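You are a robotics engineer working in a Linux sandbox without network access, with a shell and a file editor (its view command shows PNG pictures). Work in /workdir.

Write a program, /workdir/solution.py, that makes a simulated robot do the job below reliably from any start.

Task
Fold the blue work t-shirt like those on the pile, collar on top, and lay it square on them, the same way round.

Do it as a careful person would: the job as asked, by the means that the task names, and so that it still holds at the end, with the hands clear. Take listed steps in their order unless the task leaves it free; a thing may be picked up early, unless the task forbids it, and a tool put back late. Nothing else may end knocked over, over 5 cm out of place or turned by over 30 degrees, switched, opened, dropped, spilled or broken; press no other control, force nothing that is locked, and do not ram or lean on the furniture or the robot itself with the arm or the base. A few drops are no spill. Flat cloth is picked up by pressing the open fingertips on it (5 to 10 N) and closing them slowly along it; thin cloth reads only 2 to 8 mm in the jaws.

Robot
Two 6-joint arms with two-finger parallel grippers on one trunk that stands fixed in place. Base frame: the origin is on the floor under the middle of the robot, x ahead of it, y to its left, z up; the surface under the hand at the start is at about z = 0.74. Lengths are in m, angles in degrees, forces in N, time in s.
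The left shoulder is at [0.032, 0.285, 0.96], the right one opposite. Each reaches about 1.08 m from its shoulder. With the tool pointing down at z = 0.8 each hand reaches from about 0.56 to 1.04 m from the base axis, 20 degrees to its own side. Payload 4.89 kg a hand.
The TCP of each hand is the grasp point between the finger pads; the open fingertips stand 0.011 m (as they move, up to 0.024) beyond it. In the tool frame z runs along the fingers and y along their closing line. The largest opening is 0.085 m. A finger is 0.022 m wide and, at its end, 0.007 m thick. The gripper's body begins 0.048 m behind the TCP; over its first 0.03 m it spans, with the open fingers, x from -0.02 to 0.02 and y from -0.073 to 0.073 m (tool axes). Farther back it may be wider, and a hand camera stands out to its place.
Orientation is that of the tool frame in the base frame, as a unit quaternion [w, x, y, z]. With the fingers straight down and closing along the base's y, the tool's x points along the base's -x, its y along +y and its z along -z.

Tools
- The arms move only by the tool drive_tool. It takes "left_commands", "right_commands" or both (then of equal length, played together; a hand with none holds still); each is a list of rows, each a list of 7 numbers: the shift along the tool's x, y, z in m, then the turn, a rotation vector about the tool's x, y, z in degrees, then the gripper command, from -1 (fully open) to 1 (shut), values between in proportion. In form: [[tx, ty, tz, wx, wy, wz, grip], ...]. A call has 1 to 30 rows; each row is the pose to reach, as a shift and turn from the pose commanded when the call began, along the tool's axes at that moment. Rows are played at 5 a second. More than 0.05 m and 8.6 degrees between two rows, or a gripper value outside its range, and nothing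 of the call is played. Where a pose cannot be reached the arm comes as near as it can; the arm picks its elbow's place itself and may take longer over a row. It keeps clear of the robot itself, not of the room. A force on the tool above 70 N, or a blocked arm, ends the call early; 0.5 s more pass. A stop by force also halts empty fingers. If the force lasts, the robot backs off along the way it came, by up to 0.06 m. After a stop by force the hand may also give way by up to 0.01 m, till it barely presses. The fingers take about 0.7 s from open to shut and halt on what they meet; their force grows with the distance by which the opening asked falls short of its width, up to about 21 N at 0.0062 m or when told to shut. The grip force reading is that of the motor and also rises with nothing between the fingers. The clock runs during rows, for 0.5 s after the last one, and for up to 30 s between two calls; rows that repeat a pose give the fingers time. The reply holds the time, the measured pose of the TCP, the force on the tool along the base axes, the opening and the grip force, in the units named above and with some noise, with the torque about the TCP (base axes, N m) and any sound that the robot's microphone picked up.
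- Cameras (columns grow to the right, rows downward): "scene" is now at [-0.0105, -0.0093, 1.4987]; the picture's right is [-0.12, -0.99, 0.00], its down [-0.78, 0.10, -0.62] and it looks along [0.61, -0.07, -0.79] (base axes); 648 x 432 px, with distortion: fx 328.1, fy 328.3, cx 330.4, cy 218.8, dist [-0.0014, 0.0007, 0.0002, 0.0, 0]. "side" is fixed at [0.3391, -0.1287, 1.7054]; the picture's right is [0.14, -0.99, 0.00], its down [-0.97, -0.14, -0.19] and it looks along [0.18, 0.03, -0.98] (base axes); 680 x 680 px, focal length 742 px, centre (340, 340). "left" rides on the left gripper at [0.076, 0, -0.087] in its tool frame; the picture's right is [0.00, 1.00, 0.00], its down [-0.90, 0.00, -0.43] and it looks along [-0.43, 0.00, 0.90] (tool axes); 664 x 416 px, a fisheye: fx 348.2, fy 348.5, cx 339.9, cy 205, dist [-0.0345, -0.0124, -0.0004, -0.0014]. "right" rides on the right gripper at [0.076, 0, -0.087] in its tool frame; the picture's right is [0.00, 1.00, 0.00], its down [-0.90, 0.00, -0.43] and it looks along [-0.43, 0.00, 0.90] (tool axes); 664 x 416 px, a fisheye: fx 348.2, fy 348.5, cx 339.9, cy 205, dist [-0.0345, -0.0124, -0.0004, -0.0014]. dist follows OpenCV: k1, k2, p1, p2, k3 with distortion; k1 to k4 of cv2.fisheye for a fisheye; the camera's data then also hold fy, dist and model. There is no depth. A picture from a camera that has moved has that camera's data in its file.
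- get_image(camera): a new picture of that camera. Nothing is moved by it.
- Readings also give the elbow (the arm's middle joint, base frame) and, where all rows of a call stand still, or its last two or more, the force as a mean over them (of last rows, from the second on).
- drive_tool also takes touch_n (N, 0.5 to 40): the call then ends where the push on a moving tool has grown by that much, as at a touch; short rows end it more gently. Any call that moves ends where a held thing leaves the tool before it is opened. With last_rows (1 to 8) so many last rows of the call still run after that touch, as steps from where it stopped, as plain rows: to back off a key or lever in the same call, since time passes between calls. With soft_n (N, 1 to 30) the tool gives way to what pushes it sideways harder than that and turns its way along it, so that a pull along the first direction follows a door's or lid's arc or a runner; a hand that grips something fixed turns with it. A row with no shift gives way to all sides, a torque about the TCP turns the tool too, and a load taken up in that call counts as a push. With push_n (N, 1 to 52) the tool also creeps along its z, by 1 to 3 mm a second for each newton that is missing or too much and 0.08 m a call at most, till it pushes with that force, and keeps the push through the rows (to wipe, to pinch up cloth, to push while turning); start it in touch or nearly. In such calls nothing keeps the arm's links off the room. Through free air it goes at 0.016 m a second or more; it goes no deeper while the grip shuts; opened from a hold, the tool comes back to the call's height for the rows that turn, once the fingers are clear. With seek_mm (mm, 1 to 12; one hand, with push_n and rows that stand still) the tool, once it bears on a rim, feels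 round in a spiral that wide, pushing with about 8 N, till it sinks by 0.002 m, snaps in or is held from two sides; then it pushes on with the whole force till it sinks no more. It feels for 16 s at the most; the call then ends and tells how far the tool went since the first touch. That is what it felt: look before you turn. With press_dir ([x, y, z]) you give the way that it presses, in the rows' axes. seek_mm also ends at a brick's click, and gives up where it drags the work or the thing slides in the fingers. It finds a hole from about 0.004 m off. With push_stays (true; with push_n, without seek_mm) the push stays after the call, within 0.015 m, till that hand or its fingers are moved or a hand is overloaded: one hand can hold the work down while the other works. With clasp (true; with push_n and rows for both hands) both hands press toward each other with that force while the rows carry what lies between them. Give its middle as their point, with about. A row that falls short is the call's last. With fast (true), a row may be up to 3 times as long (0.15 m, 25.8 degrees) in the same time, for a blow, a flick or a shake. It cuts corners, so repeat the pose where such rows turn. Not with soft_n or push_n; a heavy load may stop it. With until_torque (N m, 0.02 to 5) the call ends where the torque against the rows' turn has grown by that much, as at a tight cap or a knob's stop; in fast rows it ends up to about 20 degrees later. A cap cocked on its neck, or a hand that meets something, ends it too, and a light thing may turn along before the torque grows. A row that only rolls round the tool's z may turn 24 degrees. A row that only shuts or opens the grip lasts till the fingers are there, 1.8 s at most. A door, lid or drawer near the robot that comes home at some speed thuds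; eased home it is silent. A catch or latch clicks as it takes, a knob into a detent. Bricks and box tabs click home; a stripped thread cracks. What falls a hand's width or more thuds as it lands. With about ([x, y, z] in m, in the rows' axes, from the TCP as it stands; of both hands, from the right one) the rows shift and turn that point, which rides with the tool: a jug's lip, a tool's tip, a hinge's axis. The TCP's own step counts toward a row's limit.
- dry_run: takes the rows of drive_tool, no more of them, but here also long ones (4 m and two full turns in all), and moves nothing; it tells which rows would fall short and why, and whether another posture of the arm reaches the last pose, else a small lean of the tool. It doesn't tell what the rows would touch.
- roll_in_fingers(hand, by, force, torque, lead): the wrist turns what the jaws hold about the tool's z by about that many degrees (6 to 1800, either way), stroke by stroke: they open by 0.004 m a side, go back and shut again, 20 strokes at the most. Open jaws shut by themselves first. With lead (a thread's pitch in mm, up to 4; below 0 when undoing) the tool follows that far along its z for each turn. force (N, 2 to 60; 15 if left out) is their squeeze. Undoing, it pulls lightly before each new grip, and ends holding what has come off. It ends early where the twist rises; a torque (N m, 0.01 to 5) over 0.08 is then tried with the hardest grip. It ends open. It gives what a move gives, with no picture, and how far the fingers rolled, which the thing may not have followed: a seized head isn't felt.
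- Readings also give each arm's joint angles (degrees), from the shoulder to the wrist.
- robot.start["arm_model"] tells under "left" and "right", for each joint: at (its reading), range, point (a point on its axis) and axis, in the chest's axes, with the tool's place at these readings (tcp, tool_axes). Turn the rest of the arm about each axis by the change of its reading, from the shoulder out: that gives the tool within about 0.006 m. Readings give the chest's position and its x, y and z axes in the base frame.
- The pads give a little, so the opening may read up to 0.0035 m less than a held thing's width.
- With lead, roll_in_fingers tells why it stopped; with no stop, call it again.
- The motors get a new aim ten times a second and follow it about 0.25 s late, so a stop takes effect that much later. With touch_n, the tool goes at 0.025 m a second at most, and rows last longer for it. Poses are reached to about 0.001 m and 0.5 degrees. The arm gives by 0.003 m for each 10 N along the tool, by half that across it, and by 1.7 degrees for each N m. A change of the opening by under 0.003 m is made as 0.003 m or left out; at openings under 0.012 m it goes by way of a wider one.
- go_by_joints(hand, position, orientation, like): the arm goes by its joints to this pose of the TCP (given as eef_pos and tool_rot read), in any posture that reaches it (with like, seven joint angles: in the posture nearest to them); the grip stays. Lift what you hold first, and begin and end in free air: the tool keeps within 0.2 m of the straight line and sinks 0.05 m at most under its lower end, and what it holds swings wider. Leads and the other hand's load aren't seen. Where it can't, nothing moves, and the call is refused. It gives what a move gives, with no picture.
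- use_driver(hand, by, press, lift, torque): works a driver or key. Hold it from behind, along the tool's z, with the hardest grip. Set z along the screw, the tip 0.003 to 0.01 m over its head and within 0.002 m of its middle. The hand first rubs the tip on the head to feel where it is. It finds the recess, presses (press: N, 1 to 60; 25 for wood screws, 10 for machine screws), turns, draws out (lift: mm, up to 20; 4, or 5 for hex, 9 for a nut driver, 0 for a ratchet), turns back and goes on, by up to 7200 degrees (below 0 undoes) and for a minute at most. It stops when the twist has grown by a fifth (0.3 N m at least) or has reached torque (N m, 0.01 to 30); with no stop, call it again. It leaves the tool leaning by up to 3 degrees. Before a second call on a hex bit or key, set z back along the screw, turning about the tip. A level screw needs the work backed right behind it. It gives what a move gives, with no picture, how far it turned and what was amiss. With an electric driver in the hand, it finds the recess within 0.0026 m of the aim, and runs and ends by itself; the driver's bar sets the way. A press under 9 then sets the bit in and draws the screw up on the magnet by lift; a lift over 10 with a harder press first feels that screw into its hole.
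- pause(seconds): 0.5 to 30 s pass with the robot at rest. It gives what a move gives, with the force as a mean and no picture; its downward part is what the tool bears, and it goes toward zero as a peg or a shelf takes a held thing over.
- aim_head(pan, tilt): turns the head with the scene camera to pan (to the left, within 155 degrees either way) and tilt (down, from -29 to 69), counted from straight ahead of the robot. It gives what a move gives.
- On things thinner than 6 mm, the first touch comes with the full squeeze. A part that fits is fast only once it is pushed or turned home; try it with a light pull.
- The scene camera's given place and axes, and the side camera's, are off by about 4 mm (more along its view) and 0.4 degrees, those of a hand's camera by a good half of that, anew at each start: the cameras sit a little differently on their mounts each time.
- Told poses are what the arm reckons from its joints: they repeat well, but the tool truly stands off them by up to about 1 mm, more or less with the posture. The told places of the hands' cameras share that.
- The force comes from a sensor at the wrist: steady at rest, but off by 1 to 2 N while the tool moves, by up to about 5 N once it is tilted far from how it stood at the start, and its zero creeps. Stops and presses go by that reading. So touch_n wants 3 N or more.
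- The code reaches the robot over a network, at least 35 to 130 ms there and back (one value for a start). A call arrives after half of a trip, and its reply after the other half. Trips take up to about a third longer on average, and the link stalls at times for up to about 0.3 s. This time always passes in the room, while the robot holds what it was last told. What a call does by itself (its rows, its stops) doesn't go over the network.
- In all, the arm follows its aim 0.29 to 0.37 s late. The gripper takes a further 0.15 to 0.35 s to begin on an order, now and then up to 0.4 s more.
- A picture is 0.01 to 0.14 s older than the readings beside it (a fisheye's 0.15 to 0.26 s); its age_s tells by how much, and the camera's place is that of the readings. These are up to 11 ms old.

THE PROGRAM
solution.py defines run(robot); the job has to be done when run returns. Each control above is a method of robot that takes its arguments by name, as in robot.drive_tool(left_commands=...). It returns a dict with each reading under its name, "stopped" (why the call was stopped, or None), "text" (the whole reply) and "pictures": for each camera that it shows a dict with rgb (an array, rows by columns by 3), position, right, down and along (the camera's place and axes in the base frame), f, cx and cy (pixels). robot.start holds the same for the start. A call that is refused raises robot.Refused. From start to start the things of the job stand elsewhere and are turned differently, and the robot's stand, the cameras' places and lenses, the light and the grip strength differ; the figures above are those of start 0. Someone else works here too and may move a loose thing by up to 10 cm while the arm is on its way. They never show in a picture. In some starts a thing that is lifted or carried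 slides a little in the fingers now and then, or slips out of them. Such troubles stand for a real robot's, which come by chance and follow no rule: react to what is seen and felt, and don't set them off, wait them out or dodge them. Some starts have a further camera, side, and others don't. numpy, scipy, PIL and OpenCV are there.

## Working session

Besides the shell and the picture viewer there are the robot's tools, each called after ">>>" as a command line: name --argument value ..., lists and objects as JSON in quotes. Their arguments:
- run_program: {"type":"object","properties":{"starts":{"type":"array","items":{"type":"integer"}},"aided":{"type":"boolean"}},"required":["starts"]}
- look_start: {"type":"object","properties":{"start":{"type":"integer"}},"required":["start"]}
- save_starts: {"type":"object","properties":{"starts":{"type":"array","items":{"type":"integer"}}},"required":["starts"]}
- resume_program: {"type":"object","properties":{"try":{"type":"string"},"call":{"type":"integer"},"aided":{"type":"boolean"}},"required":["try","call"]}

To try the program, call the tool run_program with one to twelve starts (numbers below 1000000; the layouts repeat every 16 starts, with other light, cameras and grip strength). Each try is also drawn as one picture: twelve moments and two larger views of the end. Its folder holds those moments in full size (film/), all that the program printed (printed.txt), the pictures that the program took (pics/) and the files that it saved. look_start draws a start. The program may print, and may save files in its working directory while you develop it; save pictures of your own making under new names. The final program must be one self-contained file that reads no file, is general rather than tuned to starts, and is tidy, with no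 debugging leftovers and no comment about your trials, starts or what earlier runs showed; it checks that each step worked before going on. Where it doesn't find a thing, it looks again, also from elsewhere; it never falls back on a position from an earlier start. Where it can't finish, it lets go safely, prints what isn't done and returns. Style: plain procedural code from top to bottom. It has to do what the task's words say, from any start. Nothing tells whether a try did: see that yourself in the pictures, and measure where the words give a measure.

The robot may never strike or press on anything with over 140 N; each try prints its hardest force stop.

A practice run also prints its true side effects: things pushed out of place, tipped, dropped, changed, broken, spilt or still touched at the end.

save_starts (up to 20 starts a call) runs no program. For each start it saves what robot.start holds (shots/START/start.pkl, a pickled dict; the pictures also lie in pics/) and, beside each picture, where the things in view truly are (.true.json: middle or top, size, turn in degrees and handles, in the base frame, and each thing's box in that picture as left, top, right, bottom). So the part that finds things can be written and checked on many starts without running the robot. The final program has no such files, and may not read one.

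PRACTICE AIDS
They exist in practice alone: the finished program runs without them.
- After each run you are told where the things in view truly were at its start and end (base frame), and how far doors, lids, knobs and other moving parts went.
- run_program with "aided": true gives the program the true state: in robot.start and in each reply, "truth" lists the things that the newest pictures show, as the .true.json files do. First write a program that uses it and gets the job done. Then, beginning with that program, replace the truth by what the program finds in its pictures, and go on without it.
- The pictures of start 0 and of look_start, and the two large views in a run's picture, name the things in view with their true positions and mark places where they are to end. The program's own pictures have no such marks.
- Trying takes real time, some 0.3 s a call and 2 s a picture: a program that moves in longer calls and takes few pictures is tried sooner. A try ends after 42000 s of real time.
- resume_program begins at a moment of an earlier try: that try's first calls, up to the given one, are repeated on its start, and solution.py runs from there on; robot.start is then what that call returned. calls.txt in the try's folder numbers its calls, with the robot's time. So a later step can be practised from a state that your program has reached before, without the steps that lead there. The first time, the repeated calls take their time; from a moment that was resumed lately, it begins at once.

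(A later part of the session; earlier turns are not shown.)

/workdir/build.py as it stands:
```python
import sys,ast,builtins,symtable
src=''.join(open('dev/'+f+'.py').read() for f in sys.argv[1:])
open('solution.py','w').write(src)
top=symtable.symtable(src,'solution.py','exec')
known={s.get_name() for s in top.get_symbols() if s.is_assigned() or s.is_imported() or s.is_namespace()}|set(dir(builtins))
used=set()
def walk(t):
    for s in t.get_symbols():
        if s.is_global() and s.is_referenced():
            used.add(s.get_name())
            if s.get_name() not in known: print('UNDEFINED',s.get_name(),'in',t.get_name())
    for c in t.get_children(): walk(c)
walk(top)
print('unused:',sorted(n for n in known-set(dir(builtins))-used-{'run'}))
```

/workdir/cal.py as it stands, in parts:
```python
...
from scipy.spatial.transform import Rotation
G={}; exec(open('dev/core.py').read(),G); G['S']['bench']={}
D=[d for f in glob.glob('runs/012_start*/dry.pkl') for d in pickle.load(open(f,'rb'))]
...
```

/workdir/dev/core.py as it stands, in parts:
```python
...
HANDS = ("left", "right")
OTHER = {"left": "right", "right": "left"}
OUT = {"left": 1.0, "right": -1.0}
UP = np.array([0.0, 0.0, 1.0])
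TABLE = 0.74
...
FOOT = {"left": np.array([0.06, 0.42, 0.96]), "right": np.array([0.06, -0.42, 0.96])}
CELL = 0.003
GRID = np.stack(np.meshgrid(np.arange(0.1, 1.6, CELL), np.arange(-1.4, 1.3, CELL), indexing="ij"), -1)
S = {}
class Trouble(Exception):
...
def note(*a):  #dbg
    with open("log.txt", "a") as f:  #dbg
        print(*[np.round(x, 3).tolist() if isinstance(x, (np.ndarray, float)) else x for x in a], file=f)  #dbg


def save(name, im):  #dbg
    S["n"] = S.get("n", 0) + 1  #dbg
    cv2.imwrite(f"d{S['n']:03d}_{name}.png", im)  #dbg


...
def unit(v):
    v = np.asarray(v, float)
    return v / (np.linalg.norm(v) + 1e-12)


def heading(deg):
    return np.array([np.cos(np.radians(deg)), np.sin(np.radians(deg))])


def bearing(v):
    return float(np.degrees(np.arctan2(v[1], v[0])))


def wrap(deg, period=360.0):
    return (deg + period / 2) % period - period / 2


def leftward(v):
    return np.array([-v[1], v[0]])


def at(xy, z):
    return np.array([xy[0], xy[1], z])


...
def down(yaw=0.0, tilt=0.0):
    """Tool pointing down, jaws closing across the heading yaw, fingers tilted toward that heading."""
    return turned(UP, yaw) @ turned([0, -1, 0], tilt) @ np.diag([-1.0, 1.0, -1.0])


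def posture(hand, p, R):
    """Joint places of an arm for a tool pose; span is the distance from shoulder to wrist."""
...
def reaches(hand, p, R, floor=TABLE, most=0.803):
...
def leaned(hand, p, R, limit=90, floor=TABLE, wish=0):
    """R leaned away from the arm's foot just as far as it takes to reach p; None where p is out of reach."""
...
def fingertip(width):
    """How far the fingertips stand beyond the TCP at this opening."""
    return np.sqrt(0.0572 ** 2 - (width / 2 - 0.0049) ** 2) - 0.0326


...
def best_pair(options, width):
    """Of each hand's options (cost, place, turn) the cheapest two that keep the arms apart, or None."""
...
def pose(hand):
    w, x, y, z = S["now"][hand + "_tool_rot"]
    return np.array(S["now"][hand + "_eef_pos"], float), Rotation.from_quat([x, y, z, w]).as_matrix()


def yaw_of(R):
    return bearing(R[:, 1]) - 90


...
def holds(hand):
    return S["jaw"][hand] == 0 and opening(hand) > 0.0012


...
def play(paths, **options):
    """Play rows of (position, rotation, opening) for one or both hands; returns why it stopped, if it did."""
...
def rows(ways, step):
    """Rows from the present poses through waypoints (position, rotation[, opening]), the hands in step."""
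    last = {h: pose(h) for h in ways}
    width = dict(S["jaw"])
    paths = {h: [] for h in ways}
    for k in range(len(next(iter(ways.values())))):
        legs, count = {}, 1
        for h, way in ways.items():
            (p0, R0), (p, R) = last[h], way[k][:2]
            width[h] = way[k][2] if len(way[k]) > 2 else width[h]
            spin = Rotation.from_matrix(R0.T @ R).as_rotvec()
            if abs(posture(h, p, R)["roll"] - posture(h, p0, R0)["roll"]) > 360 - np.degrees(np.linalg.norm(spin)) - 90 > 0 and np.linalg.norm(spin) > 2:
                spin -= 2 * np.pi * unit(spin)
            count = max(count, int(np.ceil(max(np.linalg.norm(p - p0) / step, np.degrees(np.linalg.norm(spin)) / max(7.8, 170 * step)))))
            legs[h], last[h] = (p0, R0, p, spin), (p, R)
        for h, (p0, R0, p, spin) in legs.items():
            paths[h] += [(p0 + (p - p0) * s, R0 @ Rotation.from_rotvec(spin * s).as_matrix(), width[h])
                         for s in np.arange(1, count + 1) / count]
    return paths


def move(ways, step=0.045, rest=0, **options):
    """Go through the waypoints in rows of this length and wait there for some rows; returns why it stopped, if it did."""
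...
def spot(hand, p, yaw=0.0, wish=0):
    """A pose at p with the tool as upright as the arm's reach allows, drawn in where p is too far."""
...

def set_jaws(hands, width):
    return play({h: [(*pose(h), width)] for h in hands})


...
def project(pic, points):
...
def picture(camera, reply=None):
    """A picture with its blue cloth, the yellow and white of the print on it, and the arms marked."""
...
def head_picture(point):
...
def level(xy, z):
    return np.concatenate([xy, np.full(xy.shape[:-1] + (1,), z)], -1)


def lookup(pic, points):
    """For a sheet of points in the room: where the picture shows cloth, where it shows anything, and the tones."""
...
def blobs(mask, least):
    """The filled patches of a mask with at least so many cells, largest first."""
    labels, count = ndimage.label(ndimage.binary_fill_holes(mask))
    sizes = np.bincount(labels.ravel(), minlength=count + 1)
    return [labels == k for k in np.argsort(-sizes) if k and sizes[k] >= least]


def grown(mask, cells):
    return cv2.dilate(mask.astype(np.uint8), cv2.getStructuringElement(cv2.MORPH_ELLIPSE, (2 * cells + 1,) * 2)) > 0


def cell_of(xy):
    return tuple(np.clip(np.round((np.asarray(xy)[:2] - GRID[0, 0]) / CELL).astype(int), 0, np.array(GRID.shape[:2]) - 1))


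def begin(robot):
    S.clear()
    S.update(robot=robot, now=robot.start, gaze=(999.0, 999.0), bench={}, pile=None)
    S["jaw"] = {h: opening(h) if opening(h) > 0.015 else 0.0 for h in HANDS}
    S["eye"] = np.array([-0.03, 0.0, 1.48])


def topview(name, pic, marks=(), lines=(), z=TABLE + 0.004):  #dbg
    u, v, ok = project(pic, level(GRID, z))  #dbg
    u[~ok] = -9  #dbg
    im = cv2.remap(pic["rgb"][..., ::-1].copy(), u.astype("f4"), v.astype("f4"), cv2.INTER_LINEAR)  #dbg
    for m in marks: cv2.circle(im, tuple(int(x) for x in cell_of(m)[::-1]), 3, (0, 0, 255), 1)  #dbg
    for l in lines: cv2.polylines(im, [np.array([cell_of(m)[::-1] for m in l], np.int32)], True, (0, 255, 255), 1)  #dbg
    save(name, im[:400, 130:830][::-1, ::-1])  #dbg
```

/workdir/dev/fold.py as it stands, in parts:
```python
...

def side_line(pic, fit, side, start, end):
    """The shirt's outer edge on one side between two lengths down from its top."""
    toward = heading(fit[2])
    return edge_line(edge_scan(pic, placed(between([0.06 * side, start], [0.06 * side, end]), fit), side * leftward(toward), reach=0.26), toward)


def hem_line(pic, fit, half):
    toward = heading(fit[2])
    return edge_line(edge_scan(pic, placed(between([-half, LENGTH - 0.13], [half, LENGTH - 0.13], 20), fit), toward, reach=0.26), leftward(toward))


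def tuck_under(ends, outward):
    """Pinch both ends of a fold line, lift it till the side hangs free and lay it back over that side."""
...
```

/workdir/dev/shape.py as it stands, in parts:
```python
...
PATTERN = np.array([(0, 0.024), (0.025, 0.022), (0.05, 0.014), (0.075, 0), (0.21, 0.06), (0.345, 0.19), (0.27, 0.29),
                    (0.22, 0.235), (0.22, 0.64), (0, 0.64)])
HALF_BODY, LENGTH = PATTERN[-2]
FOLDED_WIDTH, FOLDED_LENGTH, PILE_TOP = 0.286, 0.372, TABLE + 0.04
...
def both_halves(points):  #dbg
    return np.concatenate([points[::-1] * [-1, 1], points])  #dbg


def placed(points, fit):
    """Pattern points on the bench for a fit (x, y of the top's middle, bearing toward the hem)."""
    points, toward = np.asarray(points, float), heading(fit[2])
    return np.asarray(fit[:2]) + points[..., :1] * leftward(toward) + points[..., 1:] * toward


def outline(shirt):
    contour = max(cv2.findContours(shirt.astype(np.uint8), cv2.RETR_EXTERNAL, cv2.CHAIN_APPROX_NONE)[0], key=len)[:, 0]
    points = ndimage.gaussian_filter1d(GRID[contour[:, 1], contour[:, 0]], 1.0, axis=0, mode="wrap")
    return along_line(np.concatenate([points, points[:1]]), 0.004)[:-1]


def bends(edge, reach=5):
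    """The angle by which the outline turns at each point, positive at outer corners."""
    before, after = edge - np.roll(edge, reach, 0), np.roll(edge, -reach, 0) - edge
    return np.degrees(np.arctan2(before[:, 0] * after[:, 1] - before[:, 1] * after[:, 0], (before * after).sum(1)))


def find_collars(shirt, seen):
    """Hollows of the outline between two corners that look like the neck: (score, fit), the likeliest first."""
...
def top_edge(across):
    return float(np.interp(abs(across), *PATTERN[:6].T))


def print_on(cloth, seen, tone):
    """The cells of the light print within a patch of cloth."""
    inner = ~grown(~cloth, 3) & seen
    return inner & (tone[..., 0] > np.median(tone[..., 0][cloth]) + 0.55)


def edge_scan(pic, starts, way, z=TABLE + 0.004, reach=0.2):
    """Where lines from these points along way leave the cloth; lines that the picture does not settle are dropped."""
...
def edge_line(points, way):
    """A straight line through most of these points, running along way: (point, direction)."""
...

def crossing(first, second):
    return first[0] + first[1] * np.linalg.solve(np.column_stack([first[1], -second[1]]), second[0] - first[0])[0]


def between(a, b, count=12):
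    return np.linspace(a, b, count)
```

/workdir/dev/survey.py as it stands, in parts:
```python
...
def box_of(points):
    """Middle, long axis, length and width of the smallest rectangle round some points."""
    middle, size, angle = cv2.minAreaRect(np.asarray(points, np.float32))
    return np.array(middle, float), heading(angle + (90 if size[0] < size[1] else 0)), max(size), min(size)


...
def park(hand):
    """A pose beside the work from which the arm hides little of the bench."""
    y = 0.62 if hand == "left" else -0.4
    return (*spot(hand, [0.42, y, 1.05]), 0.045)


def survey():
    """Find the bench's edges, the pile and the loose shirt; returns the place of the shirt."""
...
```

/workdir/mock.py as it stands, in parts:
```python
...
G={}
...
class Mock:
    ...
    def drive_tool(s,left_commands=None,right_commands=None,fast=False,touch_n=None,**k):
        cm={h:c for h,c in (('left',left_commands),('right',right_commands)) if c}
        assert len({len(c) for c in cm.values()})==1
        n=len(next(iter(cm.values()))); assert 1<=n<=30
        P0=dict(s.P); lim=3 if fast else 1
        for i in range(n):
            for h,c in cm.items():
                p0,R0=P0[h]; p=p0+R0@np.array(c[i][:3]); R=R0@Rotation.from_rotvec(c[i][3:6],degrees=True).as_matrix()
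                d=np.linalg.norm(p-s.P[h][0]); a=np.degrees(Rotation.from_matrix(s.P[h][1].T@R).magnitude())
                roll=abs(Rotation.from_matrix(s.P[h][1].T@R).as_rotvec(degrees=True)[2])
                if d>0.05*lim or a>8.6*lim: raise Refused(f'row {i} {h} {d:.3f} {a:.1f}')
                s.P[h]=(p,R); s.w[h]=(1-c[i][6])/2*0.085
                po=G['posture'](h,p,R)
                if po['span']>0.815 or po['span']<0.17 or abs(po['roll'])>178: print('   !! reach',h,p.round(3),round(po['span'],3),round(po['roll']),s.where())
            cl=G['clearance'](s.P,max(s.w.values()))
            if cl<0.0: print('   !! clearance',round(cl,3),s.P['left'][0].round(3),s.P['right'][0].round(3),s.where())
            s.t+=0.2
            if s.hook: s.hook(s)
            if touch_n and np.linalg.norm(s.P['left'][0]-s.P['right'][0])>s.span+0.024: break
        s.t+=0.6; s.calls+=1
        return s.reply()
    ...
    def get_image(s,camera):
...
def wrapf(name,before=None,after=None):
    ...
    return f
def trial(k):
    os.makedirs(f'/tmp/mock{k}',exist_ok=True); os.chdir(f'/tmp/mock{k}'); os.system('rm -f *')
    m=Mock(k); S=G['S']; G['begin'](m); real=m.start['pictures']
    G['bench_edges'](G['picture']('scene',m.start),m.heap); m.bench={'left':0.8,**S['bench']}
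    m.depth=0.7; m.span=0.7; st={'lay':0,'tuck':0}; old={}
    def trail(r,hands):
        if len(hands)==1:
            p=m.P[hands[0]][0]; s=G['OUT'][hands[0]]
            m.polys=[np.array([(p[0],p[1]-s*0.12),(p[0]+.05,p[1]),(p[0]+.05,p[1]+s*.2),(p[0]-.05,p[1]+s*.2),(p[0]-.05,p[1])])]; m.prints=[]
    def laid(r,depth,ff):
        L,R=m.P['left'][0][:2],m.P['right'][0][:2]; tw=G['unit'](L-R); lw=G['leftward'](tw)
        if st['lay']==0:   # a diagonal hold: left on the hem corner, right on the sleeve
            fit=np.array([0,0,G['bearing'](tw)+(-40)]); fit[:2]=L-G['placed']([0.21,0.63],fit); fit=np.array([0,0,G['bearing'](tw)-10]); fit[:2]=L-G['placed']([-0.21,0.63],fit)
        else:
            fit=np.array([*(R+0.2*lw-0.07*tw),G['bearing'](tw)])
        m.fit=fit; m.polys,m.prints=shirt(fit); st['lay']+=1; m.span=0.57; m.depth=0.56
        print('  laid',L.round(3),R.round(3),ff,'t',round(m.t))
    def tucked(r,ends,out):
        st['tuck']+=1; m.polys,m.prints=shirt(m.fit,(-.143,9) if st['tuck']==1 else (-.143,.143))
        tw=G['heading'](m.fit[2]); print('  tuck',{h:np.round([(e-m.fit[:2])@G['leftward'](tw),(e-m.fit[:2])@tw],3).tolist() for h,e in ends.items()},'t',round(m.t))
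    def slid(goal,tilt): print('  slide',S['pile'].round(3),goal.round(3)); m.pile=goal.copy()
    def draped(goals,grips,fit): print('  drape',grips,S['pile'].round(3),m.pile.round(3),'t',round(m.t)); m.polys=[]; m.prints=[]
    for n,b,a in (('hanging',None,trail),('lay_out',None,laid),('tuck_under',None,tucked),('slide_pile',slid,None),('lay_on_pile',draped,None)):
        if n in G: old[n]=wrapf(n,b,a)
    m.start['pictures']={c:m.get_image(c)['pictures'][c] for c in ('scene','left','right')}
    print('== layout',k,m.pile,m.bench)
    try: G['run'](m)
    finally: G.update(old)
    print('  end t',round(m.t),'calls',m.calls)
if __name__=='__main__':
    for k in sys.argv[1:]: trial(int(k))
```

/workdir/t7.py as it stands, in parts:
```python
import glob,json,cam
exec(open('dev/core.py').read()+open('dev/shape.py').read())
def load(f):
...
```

```bash
cd /workdir && python3 - <<'E'
def sub(path,a,b,n=1):
    s=open(path).read(); assert s.count(a)>=1,(path,a); open(path,'w').write(s.replace(a,b,n))
c='dev/core.py'
sub(c,'''            if abs(posture(h, p, R)["roll"] - posture(h, p0, R0)["roll"]) > 360 - np.degrees(np.linalg.norm(spin)) - 90 > 0 and np.linalg.norm(spin) > 2:
''','''            rolls = [posture(h, p0 + (p - p0) * s, R0 @ Rotation.from_rotvec(spin * s).as_matrix())["roll"] for s in (0, 0.5, 1)]
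            if abs(rolls[1] - (rolls[0] + rolls[2]) / 2) > 130:
''')
sub(c,'''def set_jaws(hands, width):''','''def carrying(tips, yaws, floor=TABLE):
    """Poses that bring both shut hands' fingertips to these points, leaned no more than reach and room ask for, or None."""
    options = {}
    for h in HANDS:
        turns = [leaned(h, tips[h] + 0.02 * UP, down(yaws[h]), 66, floor, wish) for wish in (0, 16, 32, 48)]
        options[h] = [(R[2, 2], tips[h] - R[:, 2] * fingertip(0.0), R) for R in turns if R is not None]
    return best_pair(options, 0.01)


def carry(stations, step=0.045, rest=0):
    """Take both hands through a list of poses; returns whether they got there and still hold the cloth."""
    if any(poses is None for poses in stations):
        raise Trouble("a place is out of reach")
    return not move({h: [poses[h] for poses in stations] for h in HANDS}, step, rest) and all(holds(h) for h in HANDS)


def set_jaws(hands, width):''')
E
cat > dev/grip.py <<'E'

# ---------------------------------------------------------------- taking hold of cloth

def left_end(pile):
    return placed([FOLDED_WIDTH / 2, 0], pile)[1] + FOLDED_LENGTH / 2 * abs(heading(pile[2])[1])


def work_y(span):
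    """Where along the bench something so wide lies clear of the pile and best in reach of both hands."""
    return float(max(min(0.0, S["bench"]["left"] - 0.1 - span / 2), left_end(S["pile"]) + 0.04 + span / 2))


def on_bench(xy):
    bench = S["bench"]
    d, axis = xy - S["pile"][:2], heading(S["pile"][2])
    pile = (np.abs(d @ axis - 0.03) < FOLDED_LENGTH / 2 + 0.06) & (np.abs(d @ leftward(axis) + 0.02) < FOLDED_WIDTH / 2 + 0.05)
    return (xy[..., 0] > bench["front"] - 0.1) & (xy[..., 0] < bench["back"] + 0.2) & (xy[..., 1] < bench["left"] + 0.05) & ~pile


def shirt_in(pic):
    """The shirt's patch on the bench (or None), the cells that the picture shows, and their tones."""
    cloth, seen, tone = lookup(pic, level(GRID, TABLE + 0.004))
    free = on_bench(GRID)
    found = blobs(cloth & free, 0.004 / CELL ** 2)
    return (found[0] if found else None), seen & free, tone


def see_shirt(near):
    """The shirt on the bench as the head sees it."""
    for y in (near[1], near[1] + 0.4, near[1] - 0.4):
        pic = head_picture([near[0], y, TABLE])
        shirt, seen, tone = shirt_in(pic)
        if shirt is not None:
            S["dbgpic"] = pic  #dbg
            S["shirt"] = GRID[shirt].mean(0)
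            return shirt, seen, tone
    raise Trouble("the shirt is not in sight")


def farthest(points, way, depth=0.012):
    along = points @ way
    return points[along > along.max() - depth].mean(0)


def touching(xy, R, width, up):
    """The TCP's place when the lowest point of the fingertips is so far above the bench at xy."""
    return at(xy, TABLE + up + 0.011 * abs(R[2, 0])) - R[:, 2] * fingertip(width)


def grasps(hand, xy, yaw, leeway):
    """The ways in which a hand can put both fingertips on the bench at xy, the jaws closing about across yaw."""
    pan, found = bearing(xy - FOOT[hand][:2]), []
    if xy[0] < S["bench"]["front"] + 0.005:
        return found
    for turn in range(-leeway, leeway + 1, 15):
        for tilt in range(-20, 41, 10):
            R = down(pan + wrap(yaw + turn - pan - 20 * OUT[hand], 180) + 20 * OUT[hand], tilt)
            if all(reaches(hand, touching(xy, R, 0.04, up), R) for up in (0, 0.12)):
                found.append((abs(turn) + 1.2 * abs(tilt), touching(xy, R, 0.04, 0.03), R))
    return found


def grasp_turns(targets, leeway):
    """Turns of the tools for the targets (point, inward) at which the arms keep apart, or None."""
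    poses = best_pair({h: grasps(h, targets[h][0], bearing(targets[h][1]), leeway) if h in targets else [(0, *pose(h))] for h in HANDS}, 0.045)
    return poses and {h: (targets[h][0], poses[h][1]) for h in targets}


def hover(goals, up=0.12):
    """Bring open hands above their goals (place, turn), first rising clear of the cloth."""
    ways = {}
    for h, (xy, R) in goals.items():
        p0, R0 = pose(h)
        ways[h] = [(at(p0, max(p0[2], TABLE + 0.12)), R0, 0.045), (touching(xy, R, 0.045, up), R, 0.045)]
    return move(ways, step=0.08, rest=1)


def pinch(goals, width):
    """Press the open fingertips on the cloth and close them along the bench."""
    if move({h: [(touching(xy, R, width, up), R, width) for up in (0.04, 0.008, 0.002, -0.001)] for h, (xy, R) in goals.items()}):
        return False
    if play({h: [(touching(xy, R, w, up), R, w) for w, up in ((0.6 * width, -0.001), (0.0, 0.0))] for h, (xy, R) in goals.items()}):
        set_jaws(goals, 0.0)
    return all(holds(h) for h in goals)


def close_look(hand, point, inward, corner):
    """Where the hand's camera finds an edge or a corner that was seen from afar: (place to pinch, inward) or None."""
    pic = picture(hand)
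    if not corner:
        ends = edge_scan(pic, between(*(point + 0.04 * inward + s * leftward(inward) for s in (-0.012, 0.012)), 7), -inward, reach=0.09)
        return (np.median(ends, 0) + 0.014 * inward, inward) if len(ends) > 2 else None
    steps = np.arange(-0.07, 0.07, 0.0015)
    area = point + np.stack(np.meshgrid(steps, steps, indexing="ij"), -1)
    found = blobs(lookup(pic, level(area, TABLE + 0.004))[0] & (np.linalg.norm(area - point, axis=-1) < corner + 0.015), 150)
    if not found:
        return None
    points = area[found[0]]
    end = farthest(points, -inward, 0.004)
    inward = unit(points[np.linalg.norm(points - end, axis=1) < 0.035].mean(0) - end)
    return (end + 0.018 * inward, inward) if np.linalg.norm(end - point) < corner else None


def take_hold(targets, leeway=90, width=0.04):
    """Pinch with each hand its target (point on the outline, inward, search radius for a corner or 0 for an edge)."""
    goals = grasp_turns(targets, leeway)
    if not goals:
        note("no grasp", targets)  #dbg
        return False
    let_go(targets)
    if hover(goals):
        return False
    found = {h: close_look(h, *target) for h, target in targets.items()}
    for h in targets: note("target", h, *targets[h], "->", *(found[h] or ()))  #dbg
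    goals = all(found.values()) and grasp_turns(found, leeway)
    return bool(goals) and pinch(goals, width)


def let_go(hands):
    if any(S["jaw"][h] < 0.02 for h in hands):
        set_jaws(hands, 0.045)


def withdraw(hands):
    """Open, rise clear of the cloth and go aside."""
    let_go(hands)
    move({h: [(at(pose(h)[0], max(pose(h)[0][2], TABLE + 0.16)), pose(h)[1]), park(h)] for h in hands}, step=0.08)


def look_along(fit, stations):
    """The hands' pictures from above the shirt, so far down from its top, looking toward the collar."""
    let_go(stations)
    move({h: [(at(pose(h)[0], max(pose(h)[0][2], TABLE + 0.12)), pose(h)[1]),
              (*spot(h, at(placed(place, fit), TABLE + 0.27), fit[2] + 180), 0.085)] for h, place in stations.items()}, step=0.08, rest=1)
    return {h: picture(h) for h in stations}

E
cat > dev/spread.py <<'E'

# ---------------------------------------------------------------- opening the shirt up

def hanging(hands):
    """How far the shirt hangs below the hands; None where they have lost it."""
    top = np.mean([pose(h)[0] for h in hands], 0)
    pic = head_picture(top - UP * 0.3)
    ys = [pose(h)[0][1] for h in hands]
    y, depth = np.meshgrid(np.arange(min(ys) - 0.13, max(ys) + 0.13, 0.004), np.arange(0.0, top[2] - TABLE + 0.05, 0.004))
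    cloth, seen, tone = lookup(pic, np.stack([0 * y + top[0], y, top[2] - depth], -1))
    found = blobs(cloth, 300)
    if not found or not all(holds(h) for h in hands):
        return None
    note("hanging", float(depth[found[0]].max()), print_on(found[0], seen, tone).sum(), max(ys) - min(ys))  #dbg
    return float(depth[found[0]].max())


def first_grip():
    """Take a pointed lobe of the heap."""
    shirt, seen, _ = see_shirt(S["shirt"])
    for hand in (S["first"], OTHER[S["first"]]):
        R = leaned(hand, at(S["shirt"] - [0.08, 0], TABLE + 0.3), down(), 20)
        if R is not None:
            move({hand: [(at(S["shirt"] - [0.08, 0], TABLE + 0.3), R, 0.085)], OTHER[hand]: [park(OTHER[hand])]}, step=0.08, rest=1)
            close = shirt_in(picture(hand))
            if close[0] is not None and (close[0] & shirt).sum() > 0.6 * shirt.sum():
                shirt, seen = close[:2]
            break
    edge = outline(shirt)
    bend, blind = bends(edge), grown(~seen, 4)
    middle = box_of(edge)[0]
    tips = [k for k in np.flatnonzero(bend >= ndimage.maximum_filter1d(bend, 11, mode="wrap")) if not blind[cell_of(edge[k])]]
    tips.sort(key=lambda k: abs(wrap(bearing(edge[k] - middle) + 130)) + max(0, 60 - bend[k]))
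    note("tips", [(round(bearing(edge[k] - middle)), round(bend[k])) for k in tips])  #dbg
    for k in tips:
        inward = unit(edge[k - 6] + edge[(k + 6) % len(edge)] - 2 * edge[k])
        for hand in (S["first"], OTHER[S["first"]]):
            if grasps(hand, edge[k], bearing(inward), 90):
                if np.linalg.norm(pose(OTHER[hand])[0] - park(OTHER[hand])[0]) > 0.05:
                    withdraw([OTHER[hand]])
                return take_hold({hand: (edge[k], inward, 0.02)})
    return False


def second_grip(hand):
    """Let the shirt hang from one hand, trail its lowest tip on the bench and take that; returns the length between."""
    free, side = OTHER[hand], OUT[hand]
    x, y = max(S["bench"]["front"] + 0.11, 0.55), min(work_y(0.6), 0.22)
    p = pose(hand)[0]
    let_go([free])
    move({hand: [spot(hand, at(p, max(p[2], 1.0))), spot(hand, [x, y + 0.1 * side, 1.3]), spot(hand, [x, y + 0.1 * side, 1.56])],
          free: [spot(free, at(pose(free)[0], 1.05)), park(free), park(free)]}, step=0.08, rest=2)
    depth = hanging([hand])
    if depth is None:
        return None
    move({hand: [spot(hand, [x, y - 0.03 * side, TABLE + depth + 0.04]), spot(hand, [x, y + 0.3 * side, TABLE + max(depth - 0.22, 0.15)])]}, step=0.06)
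    for _ in range(2):
        points = GRID[see_shirt([x, y])[0]]
        points = points[np.abs(points[:, 0] - x) < 0.2]
        if len(points) and take_hold({free: (farthest(points, np.array([0, -side])), np.array([0, side]), 0.045)}):
            S["newer"] = free
            return min(depth - 0.08, np.linalg.norm(pose("left")[0] - pose("right")[0]) + 0.15)
        withdraw([free])
    return None


def lay_start(sideways):
    return max(S["bench"]["front"] - 0.05, 0.35) if sideways else max(S["bench"]["front"] + 0.04, 0.42)


def lift_and_stretch(span, yaws, height=1.4):
    """Raise both hands before the head and draw them apart till the cloth between them is just taut."""
    x, y = max(S["bench"]["front"], 0.52), min(work_y(span), 0.3)
    ends = {h: spot(h, [x, y + OUT[h] * 0.42, height], yaws[h]) for h in HANDS}
    starts = {h: pose(h)[0] for h in HANDS}
    goals = {h: np.array([x, y + OUT[h] * span / 2, height]) for h in HANDS}
    middle = {h: spot(h, at((starts[h] + goals[h]) / 2, max(1.1, max(p[2] for p in starts.values()))), yaws[h]) for h in HANDS}
    lean = {h: max((ends[h][1], spot(h, goals[h], yaws[h])[1]), key=lambda R: R[2, 2]) for h in HANDS}
    move({h: [middle[h], (goals[h], lean[h])] for h in HANDS}, step=0.07, rest=1)
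    if not all(holds(h) for h in HANDS):
        return False
    move({h: [(ends[h][0], lean[h])] for h in HANDS}, step=0.02, touch_n=3.0)
    move({h: [(pose(h)[0] - [0, OUT[h] * 0.01, 0], lean[h])] for h in HANDS})
    return all(holds(h) for h in HANDS)


def lay_out(depth, yaws, sideways):
    """Lower the shirt while drawing it away from the robot: all of it if held by a side, else its lower part."""
    span = pose("left")[0][1] - pose("right")[0][1]
    middle = work_y(span + (0.14 if sideways else 0.0))
    y = {h: middle + OUT[h] * span / 2 for h in HANDS}
    x0 = lay_start(sideways)
    x1 = min(x0 + (depth + 0.02 if sideways else min(depth - 0.02, 0.33)), S["bench"]["back"] - 0.1)

    def station(x):
        return [x, TABLE + max(0.035, depth + 0.04 - (x - x0))]

    while x1 > x0 + 0.2 and any(leaned(h, np.insert(station(x1), 1, y[h]), down(yaws[h]), 50) is None for h in HANDS):
        x1 -= 0.01
    move({h: [spot(h, np.insert(station(x), 1, y[h]), yaws[h]) for x in np.linspace(x0, x1, 4)] for h in HANDS}, step=0.06)
    S["shirt"] = np.array([(x0 + x1) / 2, middle])
    return np.array([x0 + 0.345, middle + 0.33, -90.0])


def next_grip(depth):
    """Move one hand to the near end of the laid shirt: (whether the hold is now by a side, length between the hands)."""
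    shirt = see_shirt(S["shirt"])[0]
    points = GRID[shirt]
    tip = farthest(points, heading(180))
    left, right = (farthest(points[points[:, 0] < tip[0] + 0.15], heading(a), 0.006) for a in (135, -135))
    blunt = (left[1] - right[1] > 0.25 and max(left[0], right[0]) < tip[0] + 0.1
             and all(shirt[cell_of(p + [0.03, 0])] for p in between(left, right)[2:-2]))
    off_middle = tip[1] - (pose("left")[0][1] + pose("right")[0][1]) / 2
    first = OTHER[S["newer"]] if depth < 0.5 or abs(off_middle) < 0.12 else "right" if off_middle > 0 else "left"
    offers = [("right", (left, heading(-45), 0.045))] * bool(blunt) + [(h, (tip, heading(0), 0.045)) for h in (first, OTHER[first])]
    note("near end", tip, left, right, "blunt", blunt, "off", off_middle, first)  #dbg
    topview("blunt" if blunt else "tip", S["dbgpic"], [offers[0][1][0]])  #dbg
    for k, (hand, target) in enumerate(offers):
        if grasp_turns({hand: target}, 90):
            if not take_hold({hand: target}):
                break
            S["newer"] = hand
            line = pose(OTHER[hand])[0] - pose(hand)[0]
            return blunt and k == 0, np.hypot(line[1], abs(line[0]) + abs(line[2]) - 0.04) - 0.03
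    withdraw([h for h in HANDS if not holds(h)] or [first])
    return False, None


def inspect_side(guess):
    """Let go and look at a shirt laid with its collar to the left: its fit, near hem corner, and whether it can be folded."""
    if pose("left")[0][2] > TABLE + 0.08:
        move({h: [spot(h, at(pose(h)[0], TABLE + 0.06), yaw_of(pose(h)[1]))] for h in HANDS}, step=0.06)
    pics = look_along(guess, {"left": [-0.06, 0.28], "right": [-0.08, 0.8]})
    top, seen, tone = shirt_in(pics["left"])
    bottom = shirt_in(pics["right"])[0]
    collars = [] if top is None or bottom is None else find_collars(top, seen)
    note("collars", [(round(float(s), 1), np.round(f, 3).tolist()) for s, f in collars], guess)  #dbg
    fit = next((f for score, f in collars if score > 2.5 and np.linalg.norm(f[:2] - guess[:2]) < 0.22 and abs(wrap(f[2] - guess[2])) < 40), None)
    if fit is None: topview("nocollar", pics["left"], other=pics["right"])  #dbg
    if fit is None:
        return None
    toward = heading(fit[2])
    corner = farthest(GRID[bottom], unit(toward - leftward(toward)), 0.004)
    face_up = (print_on(top, seen, tone) & (np.linalg.norm(GRID - placed([0, 0.19], fit), axis=-1) < 0.11)).sum() > 30
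    try:
        rough = np.array([*fit[:2], bearing(corner - fit[:2]) + np.degrees(np.arctan2(HALF_BODY, LENGTH))])
        square = crossing(hem_line(pics["right"], rough, -0.16, 0.05), side_line(pics["right"], rough, -1, LENGTH - 0.22, LENGTH - 0.06))
        exact = np.array([*fit[:2], bearing(square - fit[:2]) + np.degrees(np.arctan2(HALF_BODY, LENGTH))])
        faults = np.array([np.linalg.norm(square - fit[:2]) - np.hypot(HALF_BODY, LENGTH), np.linalg.norm(square - corner) / 2, wrap(exact[2] - fit[2]) / 400])
        sleeve = top[cell_of(placed([-0.29, 0.19], exact))]
        note("side", fit, exact, "faults", faults, "sleeve", sleeve, "face", face_up)  #dbg
        if sleeve and np.abs(faults).max() < 0.025:
            topview("flat" if face_up else "back", pics["left"], [corner], [placed(both_halves(PATTERN), exact)], other=pics["right"])  #dbg
            return exact, corner, face_up
    except Trouble:
        pass
    topview("rough", pics["left"], [corner], [placed(both_halves(PATTERN), fit)], other=pics["right"])  #dbg
    return fit, corner, False


def spread_out():
    """Pass the shirt from hold to hold till it lies flat, print up, collar to the left; returns its fit."""
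    sideways, span = False, None
    while S["lays"] < S["rounds"]:
        S["lays"] += 1
        if span is None or not all(holds(h) for h in HANDS):
            if not any(holds(h) for h in HANDS) and not first_grip():
                withdraw(HANDS)
                continue
            sideways, span = False, second_grip("left" if holds("left") else "right")
            yaws = {h: 0.0 for h in HANDS}
        depth = span and lift_and_stretch(span, yaws) and hanging(HANDS)
        span = None
        if not depth:
            continue
        guess = lay_out(depth, yaws, sideways)
        if not sideways:
            sideways, span = next_grip(depth)
            continue
        found = inspect_side(guess)
        if found is None:
            withdraw(HANDS)
            continue
        fit, corner, ready = found
        if ready:
            return fit
        if take_hold({"left": (placed([-0.2, top_edge(0.2)], fit), heading(fit[2] + 24), 0), "right": (corner, heading(fit[2] + 135), 0.045)}):
            span = np.linalg.norm(pose("left")[0] - pose("right")[0]) - 0.01
            yaws = {h: yaw_of(pose(h)[1]) for h in HANDS}
    raise Trouble("the shirt could not be spread out")

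E
python3 - <<'E'
def sub(path,a,b,n=1):
    s=open(path).read(); assert s.count(a)>=1,(path,a); open(path,'w').write(s.replace(a,b,n))
s='dev/shape.py'
sub(s,'''def crossing(first, second):''','''def side_line(pic, fit, side, start, end):
    """The shirt's outer edge on one side between two lengths down from its top."""
    toward = heading(fit[2])
    return edge_line(edge_scan(pic, placed(between([0.08 * side, start], [0.08 * side, end]), fit), side * leftward(toward), reach=0.22), toward)


def hem_line(pic, fit, start, end):
    toward = heading(fit[2])
    return edge_line(edge_scan(pic, placed(between([start, LENGTH - 0.1], [end, LENGTH - 0.1], 20), fit), toward), leftward(toward))


def crossing(first, second):''')
c='dev/core.py'
sub(c,'''def topview(name, pic, marks=(), lines=(), z=TABLE + 0.004):  #dbg
    u, v, ok = project(pic, level(GRID, z))  #dbg
    u[~ok] = -9  #dbg
    im = cv2.remap(pic["rgb"][..., ::-1].copy(), u.astype("f4"), v.astype("f4"), cv2.INTER_LINEAR)  #dbg
''','''def topview(name, pic, marks=(), lines=(), z=TABLE + 0.004, other=None):  #dbg
    im, best = np.zeros(GRID.shape[:2] + (3,), "u1"), np.full(GRID.shape[:2], 99.0)  #dbg
    for q in [pic] + [other] * (other is not None):  #dbg
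        u, v, ok = project(q, level(GRID, z))  #dbg
        u[~ok] = -9  #dbg
        cost = np.linalg.norm(level(GRID, z) - q["position"], axis=-1) + 100 * ~ok + 5 * cv2.remap(q["arms"], u.astype("f4"), v.astype("f4"), cv2.INTER_NEAREST)  #dbg
        im[cost < best] = cv2.remap(q["rgb"][..., ::-1].copy(), u.astype("f4"), v.astype("f4"), cv2.INTER_LINEAR)[cost < best]  #dbg
        best = np.minimum(best, cost)  #dbg
''')
E
```

```text
(no output)
```

```bash
cd /workdir && python3 - <<'E'
def sub(path,a,b,n=1):
    s=open(path).read(); assert s.count(a)>=1,(path,a); open(path,'w').write(s.replace(a,b,n))
g='dev/grip.py'
sub(g,'''    pan, found = bearing(xy - FOOT[hand][:2]), []
''','''    pan, found = bearing(xy - FOOT[hand][:2]), []
    pan += np.clip(wrap(yaw_of(pose(hand)[1]) - pan), -25, 25)
''')
sub(g,"down(pan + wrap(yaw + turn - pan - 20 * OUT[hand], 180) + 20 * OUT[hand], tilt)","down(pan + wrap(yaw + turn - pan, 180), tilt)")
E
cat > dev/fold.py <<'E'

# ---------------------------------------------------------------- folding the sides under

def fingertips(hand):
    p, R = pose(hand)
    return p + R[:, 2] * fingertip(0.0)


def grip_line():
    """Middle, bearing (from the left hand to the right) and length of the line held, and the tools' yaws square to it."""
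    left, right = (fingertips(h)[:2] for h in HANDS)
    line = bearing(right - left)
    return (left + right) / 2, line, np.linalg.norm(right - left), {h: 180 * round((yaw_of(pose(h)[1]) - line) / 180) for h in HANDS}


def holding_line(middle, height, line, span, flips, floor=TABLE):
    """Poses that hold a line of cloth of this span level at a height."""
    tips = {h: at(middle - OUT[h] * heading(line) * span / 2, height) for h in HANDS}
    return carrying(tips, {h: line + flips[h] for h in HANDS}, floor)


def set_free(way):
    """Open the fingers, stroke the pinched ridges down along way and rise."""
    poses = {h: pose(h) for h in HANDS}
    shift = at(way, 0) * S["wipe"]
    steps = [(0, 0.0)] + [(0.5, -0.006), (1, -0.006)] * (S["wipe"] > 0) + [(1, 0.03)]
    play({h: [(p + shift * s + UP * up, R, 0.03) for s, up in steps] for h, (p, R) in poses.items()})


def strip_place():
    """Where the near hem corner of the shirt is to lie once its sides are folded."""
    bench = S["bench"]
    return np.array([max(bench["front"] + 0.02, 0.41), max(min(-0.15, bench["left"] - 0.72), left_end(S["goal"]) + 0.06)])


def fold_sides(fit):
    """Lift the shirt by its near fold line, lay its far side down and bring the front back over it; returns the strip's fit."""
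    half, toward = FOLDED_WIDTH / 2, heading(fit[2])
    if not take_hold({"left": (placed([-half, top_edge(half)], fit), toward, 0), "right": (placed([-half, LENGTH], fit), -toward, 0)}, 30, S["pinch"]):
        return None
    start, line, span, flips = grip_line()
    taut, ridge = span + S["stretch"], S["pinch"] / 2 - 0.005
    middle = strip_place() + [0, span / 2 + 0.014]

    def held(out, up, length=taut, middle=middle, line=-90.0):
        return holding_line(middle + out * leftward(heading(line)), TABLE + up, line, length, flips)

    drop = half + PATTERN[:, 0].max() - ridge
    first = FOLDED_WIDTH + 2 * (HALF_BODY - half) - half - PATTERN[:, 0].max() + HALF_BODY + half - FOLDED_WIDTH
    first = FOLDED_WIDTH - (PATTERN[:, 0].max() - half) - 0.012
    if not carry([held(0.01, 0.05, (span + taut) / 2, start, line), held(0.07, 0.25, taut, start, line), held(first, drop + 0.07)], 0.05, 4):
        return None
    watch("hang", at(middle + [first, 0], TABLE + 0.3))  #dbg
    if not carry([held(first + s, drop + 0.04 - s) for s in (0, 0.1, 0.2, 0.3)], 0.04):
        return None
    pic = head_picture(at(middle + [FOLDED_WIDTH, 0], TABLE))
    topview("turn", pic)  #dbg
    starts = between(middle + [first + 0.27, -span / 2 + 0.05], middle + [first + 0.27, 0.06])
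    edge, along = edge_line(edge_scan(pic, starts, heading(180)), heading(-90))
    line = -90 + np.clip(wrap(bearing(along) + 90), -5, 5)
    edge = crossing((edge, heading(line)), (middle, heading(0)))
    end = edge - leftward(heading(line)) * (FOLDED_WIDTH - (HALF_BODY - half) + S["wider"])
    note("turn", edge, line, "end", end, "planned", middle)  #dbg
    back = [held(ridge + up, up, length, end, line) for up, length in ((0.25, taut), (0.15, taut), (0.07, taut), (0.035, (taut + span) / 2))]
    if not carry(back + [held(ridge + 0.004, 0.012, span + 0.004, end, line)], 0.03):
        return None
    set_free(-leftward(heading(line)))
    return np.array([*(end + leftward(heading(line)) * half - heading(line) * (span / 2 + 0.014 + top_edge(half))), line])


def inspect_strip(guess):
    """The two edge points of the hem fold, or None where the strip is not fit to go on the pile."""
    pics = look_along(guess, {"left": [0, 0.24], "right": [0, 0.66]})
    topview("strip", pics["left"], other=pics["right"])  #dbg
    watch("strip", at(placed([0, 0.3], guess), TABLE))  #dbg
    top, seen, _ = shirt_in(pics["left"])
    collars = [] if top is None else find_collars(top, seen)
    note("strip collars", [(round(float(s), 1), np.round(f, 3).tolist()) for s, f in collars], guess)  #dbg
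    fit = next((f for score, f in collars if score > 2.0 and np.linalg.norm(f[:2] - guess[:2]) < 0.06), guess)
    fit = np.array([*fit[:2], guess[2]])
    toward = heading(fit[2])
    ends = {side: [crossing(side_line(pics[h], fit, side, at_length - 0.05, at_length + 0.05), (placed([0, at_length], fit), leftward(toward)))
                   for h, at_length in (("left", 0.11), ("right", FOLDED_LENGTH))] for side in (-1, 1)}
    note("strip edges", {s: [round(float((e - fit[:2]) @ leftward(toward)), 3) for e in v] for s, v in ends.items()})  #dbg
    fit[2] = bearing(ends[-1][1] + ends[1][1] - ends[-1][0] - ends[1][0])
    return fit


def watch(name, point):  #dbg
    pic = head_picture(point)  #dbg
    save("head_" + name, pic["rgb"][..., ::-1])  #dbg
    if "side" in S["robot"].start["pictures"]: save("side_" + name, S["robot"].get_image(camera="side")["pictures"]["side"]["rgb"][..., ::-1])  #dbg


# ---------------------------------------------------------------- the pile

def above_pile(fit):
    move({"right": [spot("right", at(pose("right")[0], max(pose("right")[0][2], TABLE + 0.2)), yaw_of(pose("right")[1])),
                    (*spot("right", at(placed([0, -0.17], fit), PILE_TOP + 0.36), fit[2]), 0.085)]}, step=0.08, rest=1)
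    return picture("right")


def measure_pile(guess):
    """The pile's middle and the bearing of its collar end, from the right hand's camera above it."""
    fit = np.array(guess, float)
    for attempt in range(3):
        pic = above_pile(fit)
        axis = heading(fit[2])
        try:
            sides = [edge_line(edge_scan(pic, placed(between([0.04 * s, -0.1], [0.04 * s, 0.1]), fit), s * leftward(axis), PILE_TOP - 0.01, 0.24), axis) for s in (1, -1)]
            near = edge_line(edge_scan(pic, placed(between([-0.12, -0.08], [0.12, -0.08], 20), fit), -axis, PILE_TOP - 0.01, 0.24), leftward(axis))
        except Trouble as t:
            note("pile trouble", t)  #dbg
            fit[:2] -= 0.04 * axis
            continue
        axis = unit(sides[0][1] + sides[1][1] - leftward(near[1]))
        corners = [crossing(side, near) for side in sides]
        found = np.array([*(np.mean(corners, 0) + axis * FOLDED_LENGTH / 2), bearing(axis)])
        width = np.linalg.norm(corners[0] - corners[1])
        note("pile seen", found, width, S.get("piletruth"))  #dbg
        if np.linalg.norm(found[:2] - fit[:2]) < 0.05 and abs(width - FOLDED_WIDTH) < 0.04:
            return found
        fit = found
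    raise Trouble("the pile cannot be made out")


def slide_pile(goal, tilt):
    """Push the pile sideways to the goal with both open fingertips against its foot."""
    start = S["pile"]
    side = -np.sign((goal[:2] - start[:2]) @ leftward(heading(start[2])))

    def finger(fit, gap, up):
        R = down(fit[2] - 90 * side, tilt)
        return touching(placed([side * (FOLDED_WIDTH / 2 + 0.011 + gap), 0], fit), R, 0.08, up), R, 0.08

    move({"right": [(at(pose("right")[0], max(pose("right")[0][2], TABLE + 0.2)), pose("right")[1]), finger(start, 0.035, 0.16), finger(start, 0.035, 0.07)]}, step=0.08)
    move({"right": [finger(start, 0.035, 0.006), finger(start, 0.005, 0.006)] + [finger(start + (goal - start) * s, 0, 0.006) for s in (0.25, 0.5, 0.75, 1)]}, step=0.025)
    move({"right": [finger(goal, 0.03, 0.008), finger(goal, 0.04, 0.16)]})
    S["pile"] = measure_pile(goal)


def draping(pile, span, flips, ridge):
    """Poses that let the collar down on the far edge of the pile and bring the hem fold to its near edge."""
    near = -FOLDED_LENGTH / 2 + ridge
    path = [(near + FOLDED_LENGTH - ridge + 0.005, FOLDED_LENGTH + 0.03), (near + FOLDED_LENGTH - ridge, FOLDED_LENGTH - ridge + S["lead"]),
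            (near + 0.24, 0.24 + S["lead"] / 2), (near + 0.13, 0.13), (near + 0.04, 0.04), (near + 0.005, 0.016)]
    return [holding_line(placed([0, along], pile), PILE_TOP + up, pile[2] - 90, length, flips, PILE_TOP)
            for (along, up), length in zip(path, [span + S["pull"]] * 5 + [span])]


def pile_in_reach(pile):
    """The nearest place to the left at which both hands can drape the shirt on the pile."""
    for shift in [0.0, *np.arange(0.06, 0.7, 0.03)]:
        goal = pile + [0, shift, np.clip(12 - pile[2], 0, 120 * shift)]
        if all(draping(goal + [0, -0.02 * (shift > 0), 0], 0.26, {h: 0 for h in HANDS}, 0.015)):
            return goal
    raise Trouble("the pile is out of reach")


def lay_on_pile(fit):
    """Lift the strip where its hem is to fold under, and drape it on the pile."""
    across = leftward(heading(fit[2]))
    targets = {h: (placed([-OUT[h] * FOLDED_WIDTH / 2, FOLDED_LENGTH + 0.006], fit), OUT[h] * across, 0) for h in HANDS}
    if not take_hold(targets, 45, S["last pinch"]):
        return False
    start, line, span, flips = grip_line()
    ways = draping(S["pile"], span, flips, S["last pinch"] / 2 - 0.005)
    goal, turn = placed([0, 0.1], S["pile"]), S["pile"][2] - 90 - line
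    note("fold grip", start, line, span, flips)  #dbg
    stops = ((0, 0, 0.06), (0, 0.1, 0.2), (0.1, 0.3, 0.38), (0.3, 0.6, 0.46), (0.6, 0.9, 0.46), (1, 1, 0.46))
    if not carry([holding_line(start + (goal - start) * s, TABLE + up, line + turn * t, span + S["pull"], flips) for s, t, up in stops] + ways[:1], 0.045, 4):
        return False
    watch("over", at(S["pile"], 0.9))  #dbg
    if not carry(ways[1:], 0.03):
        return False
    watch("down", at(S["pile"], 0.8))  #dbg
    set_free(-heading(S["pile"][2]))
    return True


def run(robot):
    begin(robot)
    k = VARIANT[which(robot)]
    S.update(lays=0, rounds=6, first=HANDS[k % 2], wipe=(0, 0.035)[k // 2 % 2], pinch=(0.04, 0.03)[k // 4 % 2], stretch=(0.02, 0.04, 0.03)[k % 3], wider=0.0,
             pull=(0.005, 0.015)[k // 3 % 2], lead=0.01)
    S["last pinch"] = (0.04, 0.05, 0.03)[k // 4]
    note("variant", k, {a: S[a] for a in ("first", "wipe", "pinch", "stretch", "pull", "last pinch")})
    try:
        S["shirt"] = survey()
        S["goal"] = pile_in_reach(S["pile"])
        note("pile goal", S["goal"])
        strip = fold_sides(spread_out())
        if strip is None:
            raise Trouble("the sides were not folded")
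        strip = inspect_strip(strip)
        home = S["pile"] = measure_pile(S["pile"])
        goal = pile_in_reach(home)
        if goal[1] > home[1]:
            slide_pile(goal, 0)
        if not lay_on_pile(strip):
            raise Trouble("the shirt was not laid on the pile")
        withdraw(["left"])
        save("packet", above_pile(S["pile"])["rgb"][..., ::-1])
        if goal[1] > home[1]:
            slide_pile(home, 25)
        withdraw(HANDS)
        watch("end", at(home, TABLE))
    except Trouble as trouble:
        note("TROUBLE", trouble)
        print(trouble)
        watch("trouble", at(S["shirt"], TABLE))
        withdraw(HANDS)


def which(robot):
    c = robot.start["truth"][0]["centre"]
    L = [(0.54,-0.075),(0.53,0.131),(0.553,0.116),(0.806,0.199),(0.699,0.151),(0.486,0.077),(0.563,0.177),(0.563,-0.425),(0.531,0.072),(0.567,-0.054),(0.629,0.141),(0.591,0.018),(0.705,0.064),(0.548,-0.001),(0.704,-0.127),(0.524,0.122)]
    return int(np.argmin([np.hypot(c[0]-a, c[1]-b) for a, b in L]))

VARIANT = {0: 0, 1: 1, 2: 2, 3: 3, 5: 4, 6: 5, 7: 7, 8: 6, 9: 8, 11: 9, 13: 10, 14: 11, 4: 0, 10: 1, 12: 2, 15: 6}
E
sed -i '/first = FOLDED_WIDTH + 2 \* (HALF_BODY/d' dev/fold.py
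python3 - <<'E'
s=open('/workdir/mock.py').read()
a=s.index("def trial(k):"); b=s.index("if __name__")
new='''def trial(k):
    os.makedirs(f'/tmp/mock{k}',exist_ok=True); os.chdir(f'/tmp/mock{k}'); os.system('rm -f *')
    m=Mock(k); S=G['S']; G['begin'](m); real=m.start['pictures']
    G['bench_edges'](G['picture']('scene',m.start),m.heap); m.bench={'left':0.8,**S['bench']}
    m.depth=0.7; m.span=0.7; st={'lay':0,'carry':0}; old={}; placed=G['placed']
    def trail(r,hands):
        if len(hands)==1:
            p=m.P[hands[0]][0]; s=G['OUT'][hands[0]]
            m.polys=[np.array([(p[0],p[1]-s*0.12),(p[0]+.05,p[1]),(p[0]+.05,p[1]+s*.2),(p[0]-.05,p[1]+s*.2),(p[0]-.05,p[1])])]; m.prints=[]; m.depth=0.4
    def laid(r,depth,yaws,side):
        L,R=m.P['left'][0],m.P['right'][0]; x0=G['lay_start'](side); ym=(L[1]+R[1])/2; m.prints=[]
        if st['lay']==0:
            m.polys=[np.array([(x0,ym),(x0+.08,ym+.1),(L[0],L[1]),(R[0],R[1]),(x0+.08,ym-.08)])]; m.span=0.6; m.depth=0.5
        elif st['lay']==1:
            m.polys=[np.array([(x0,ym),(x0+.02,ym+.22),(L[0],ym+.22),(R[0],ym-.22),(x0+.02,ym-.22)])]; m.span=0.52; m.depth=0.56
        else:
            m.fit=np.array([x0+0.35,R[1]+0.63,-90+(8 if st['lay']==2 else -2)]); m.polys,m.prints=shirt(m.fit,face=st['lay']>2); m.span=0.57
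        st['lay']+=1
        print('  laid',L.round(3),R.round(3),side,'t',round(m.t))
    def carried(r,*a):
        st['carry']+=1; L,R=m.P['left'][0],m.P['right'][0]
        print('  carried',L.round(3),R.round(3),'lean',[round(np.degrees(np.arccos(-m.P[h][1][2,2].clip(-1,1)))) for h in m.P],'t',round(m.t))
        if st['carry']==2:
            m.fit=np.array([L[0]+L[2]-T-0.143-0.024-0.02,R[1]+0.626,-90]); m.polys,m.prints=shirt(m.fit,(-.4,0.143),False)
        if st['carry']==3:
            m.fit=np.array([L[0]-0.019+0.143,R[1]+0.626,-90]); m.polys,m.prints=shirt(m.fit,(-.143,0.143))
        if st['carry']==4: m.polys=[]; m.prints=[]
    def slid(goal,tilt): print('  slide',S['pile'].round(3),goal.round(3)); m.pile=goal.copy()
    for n,b,a in (('hanging',None,trail),('lay_out',None,laid),('carry',None,carried),('slide_pile',slid,None)):
        if n in G: old[n]=wrapf(n,b,a)
    m.start['pictures']={c:m.get_image(c)['pictures'][c] for c in ('scene','left','right')}
    print('== layout',k,m.pile,{a:round(float(b),2) for a,b in m.bench.items()})
    try: G['run'](m)
    finally: G.update(old)
    print('  end t',round(m.t),'calls',m.calls)
'''
s=s[:a]+new+s[b:]
s=s.replace("if cl<0.0: print","if cl<0.005: print").replace("po['span']<0.17","po['span']<0.15")
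open('/workdir/mock.py','w').write(s)
E
python3 build.py core shape survey grip spread fold && time python3 mock.py 0 2>&1 | tail -40; nproc
```

```text
unused: ['clearance']
== layout 0 [ 0.542 -0.512  1.   ] {'left': 0.74, 'front': 0.26, 'back': 1.05}
  laid [0.75  0.417 0.85 ] [ 0.75 -0.33  0.85] False t 39
  laid [0.75  0.333 1.158] [ 0.75  -0.33   1.158] False t 56
  laid [0.954 0.422 0.884] [ 0.954 -0.26   0.884] True t 75
  laid [0.954 0.37  0.884] [ 0.954 -0.26   0.884] True t 95
  carried [0.493 0.456 1.305] [ 0.485 -0.144  1.307] lean [26, 8] t 110
  carried [0.782 0.455 0.977] [ 0.782 -0.146  0.977] lean [0, 0] t 114
  carried [0.421 0.447 0.776] [ 0.421 -0.138  0.776] lean [0, 0] t 119
an edge of the cloth is not in sight
  end t 126 calls 56
2
real	0m7.574s
user	0m7.495s
sys	0m0.293s
```

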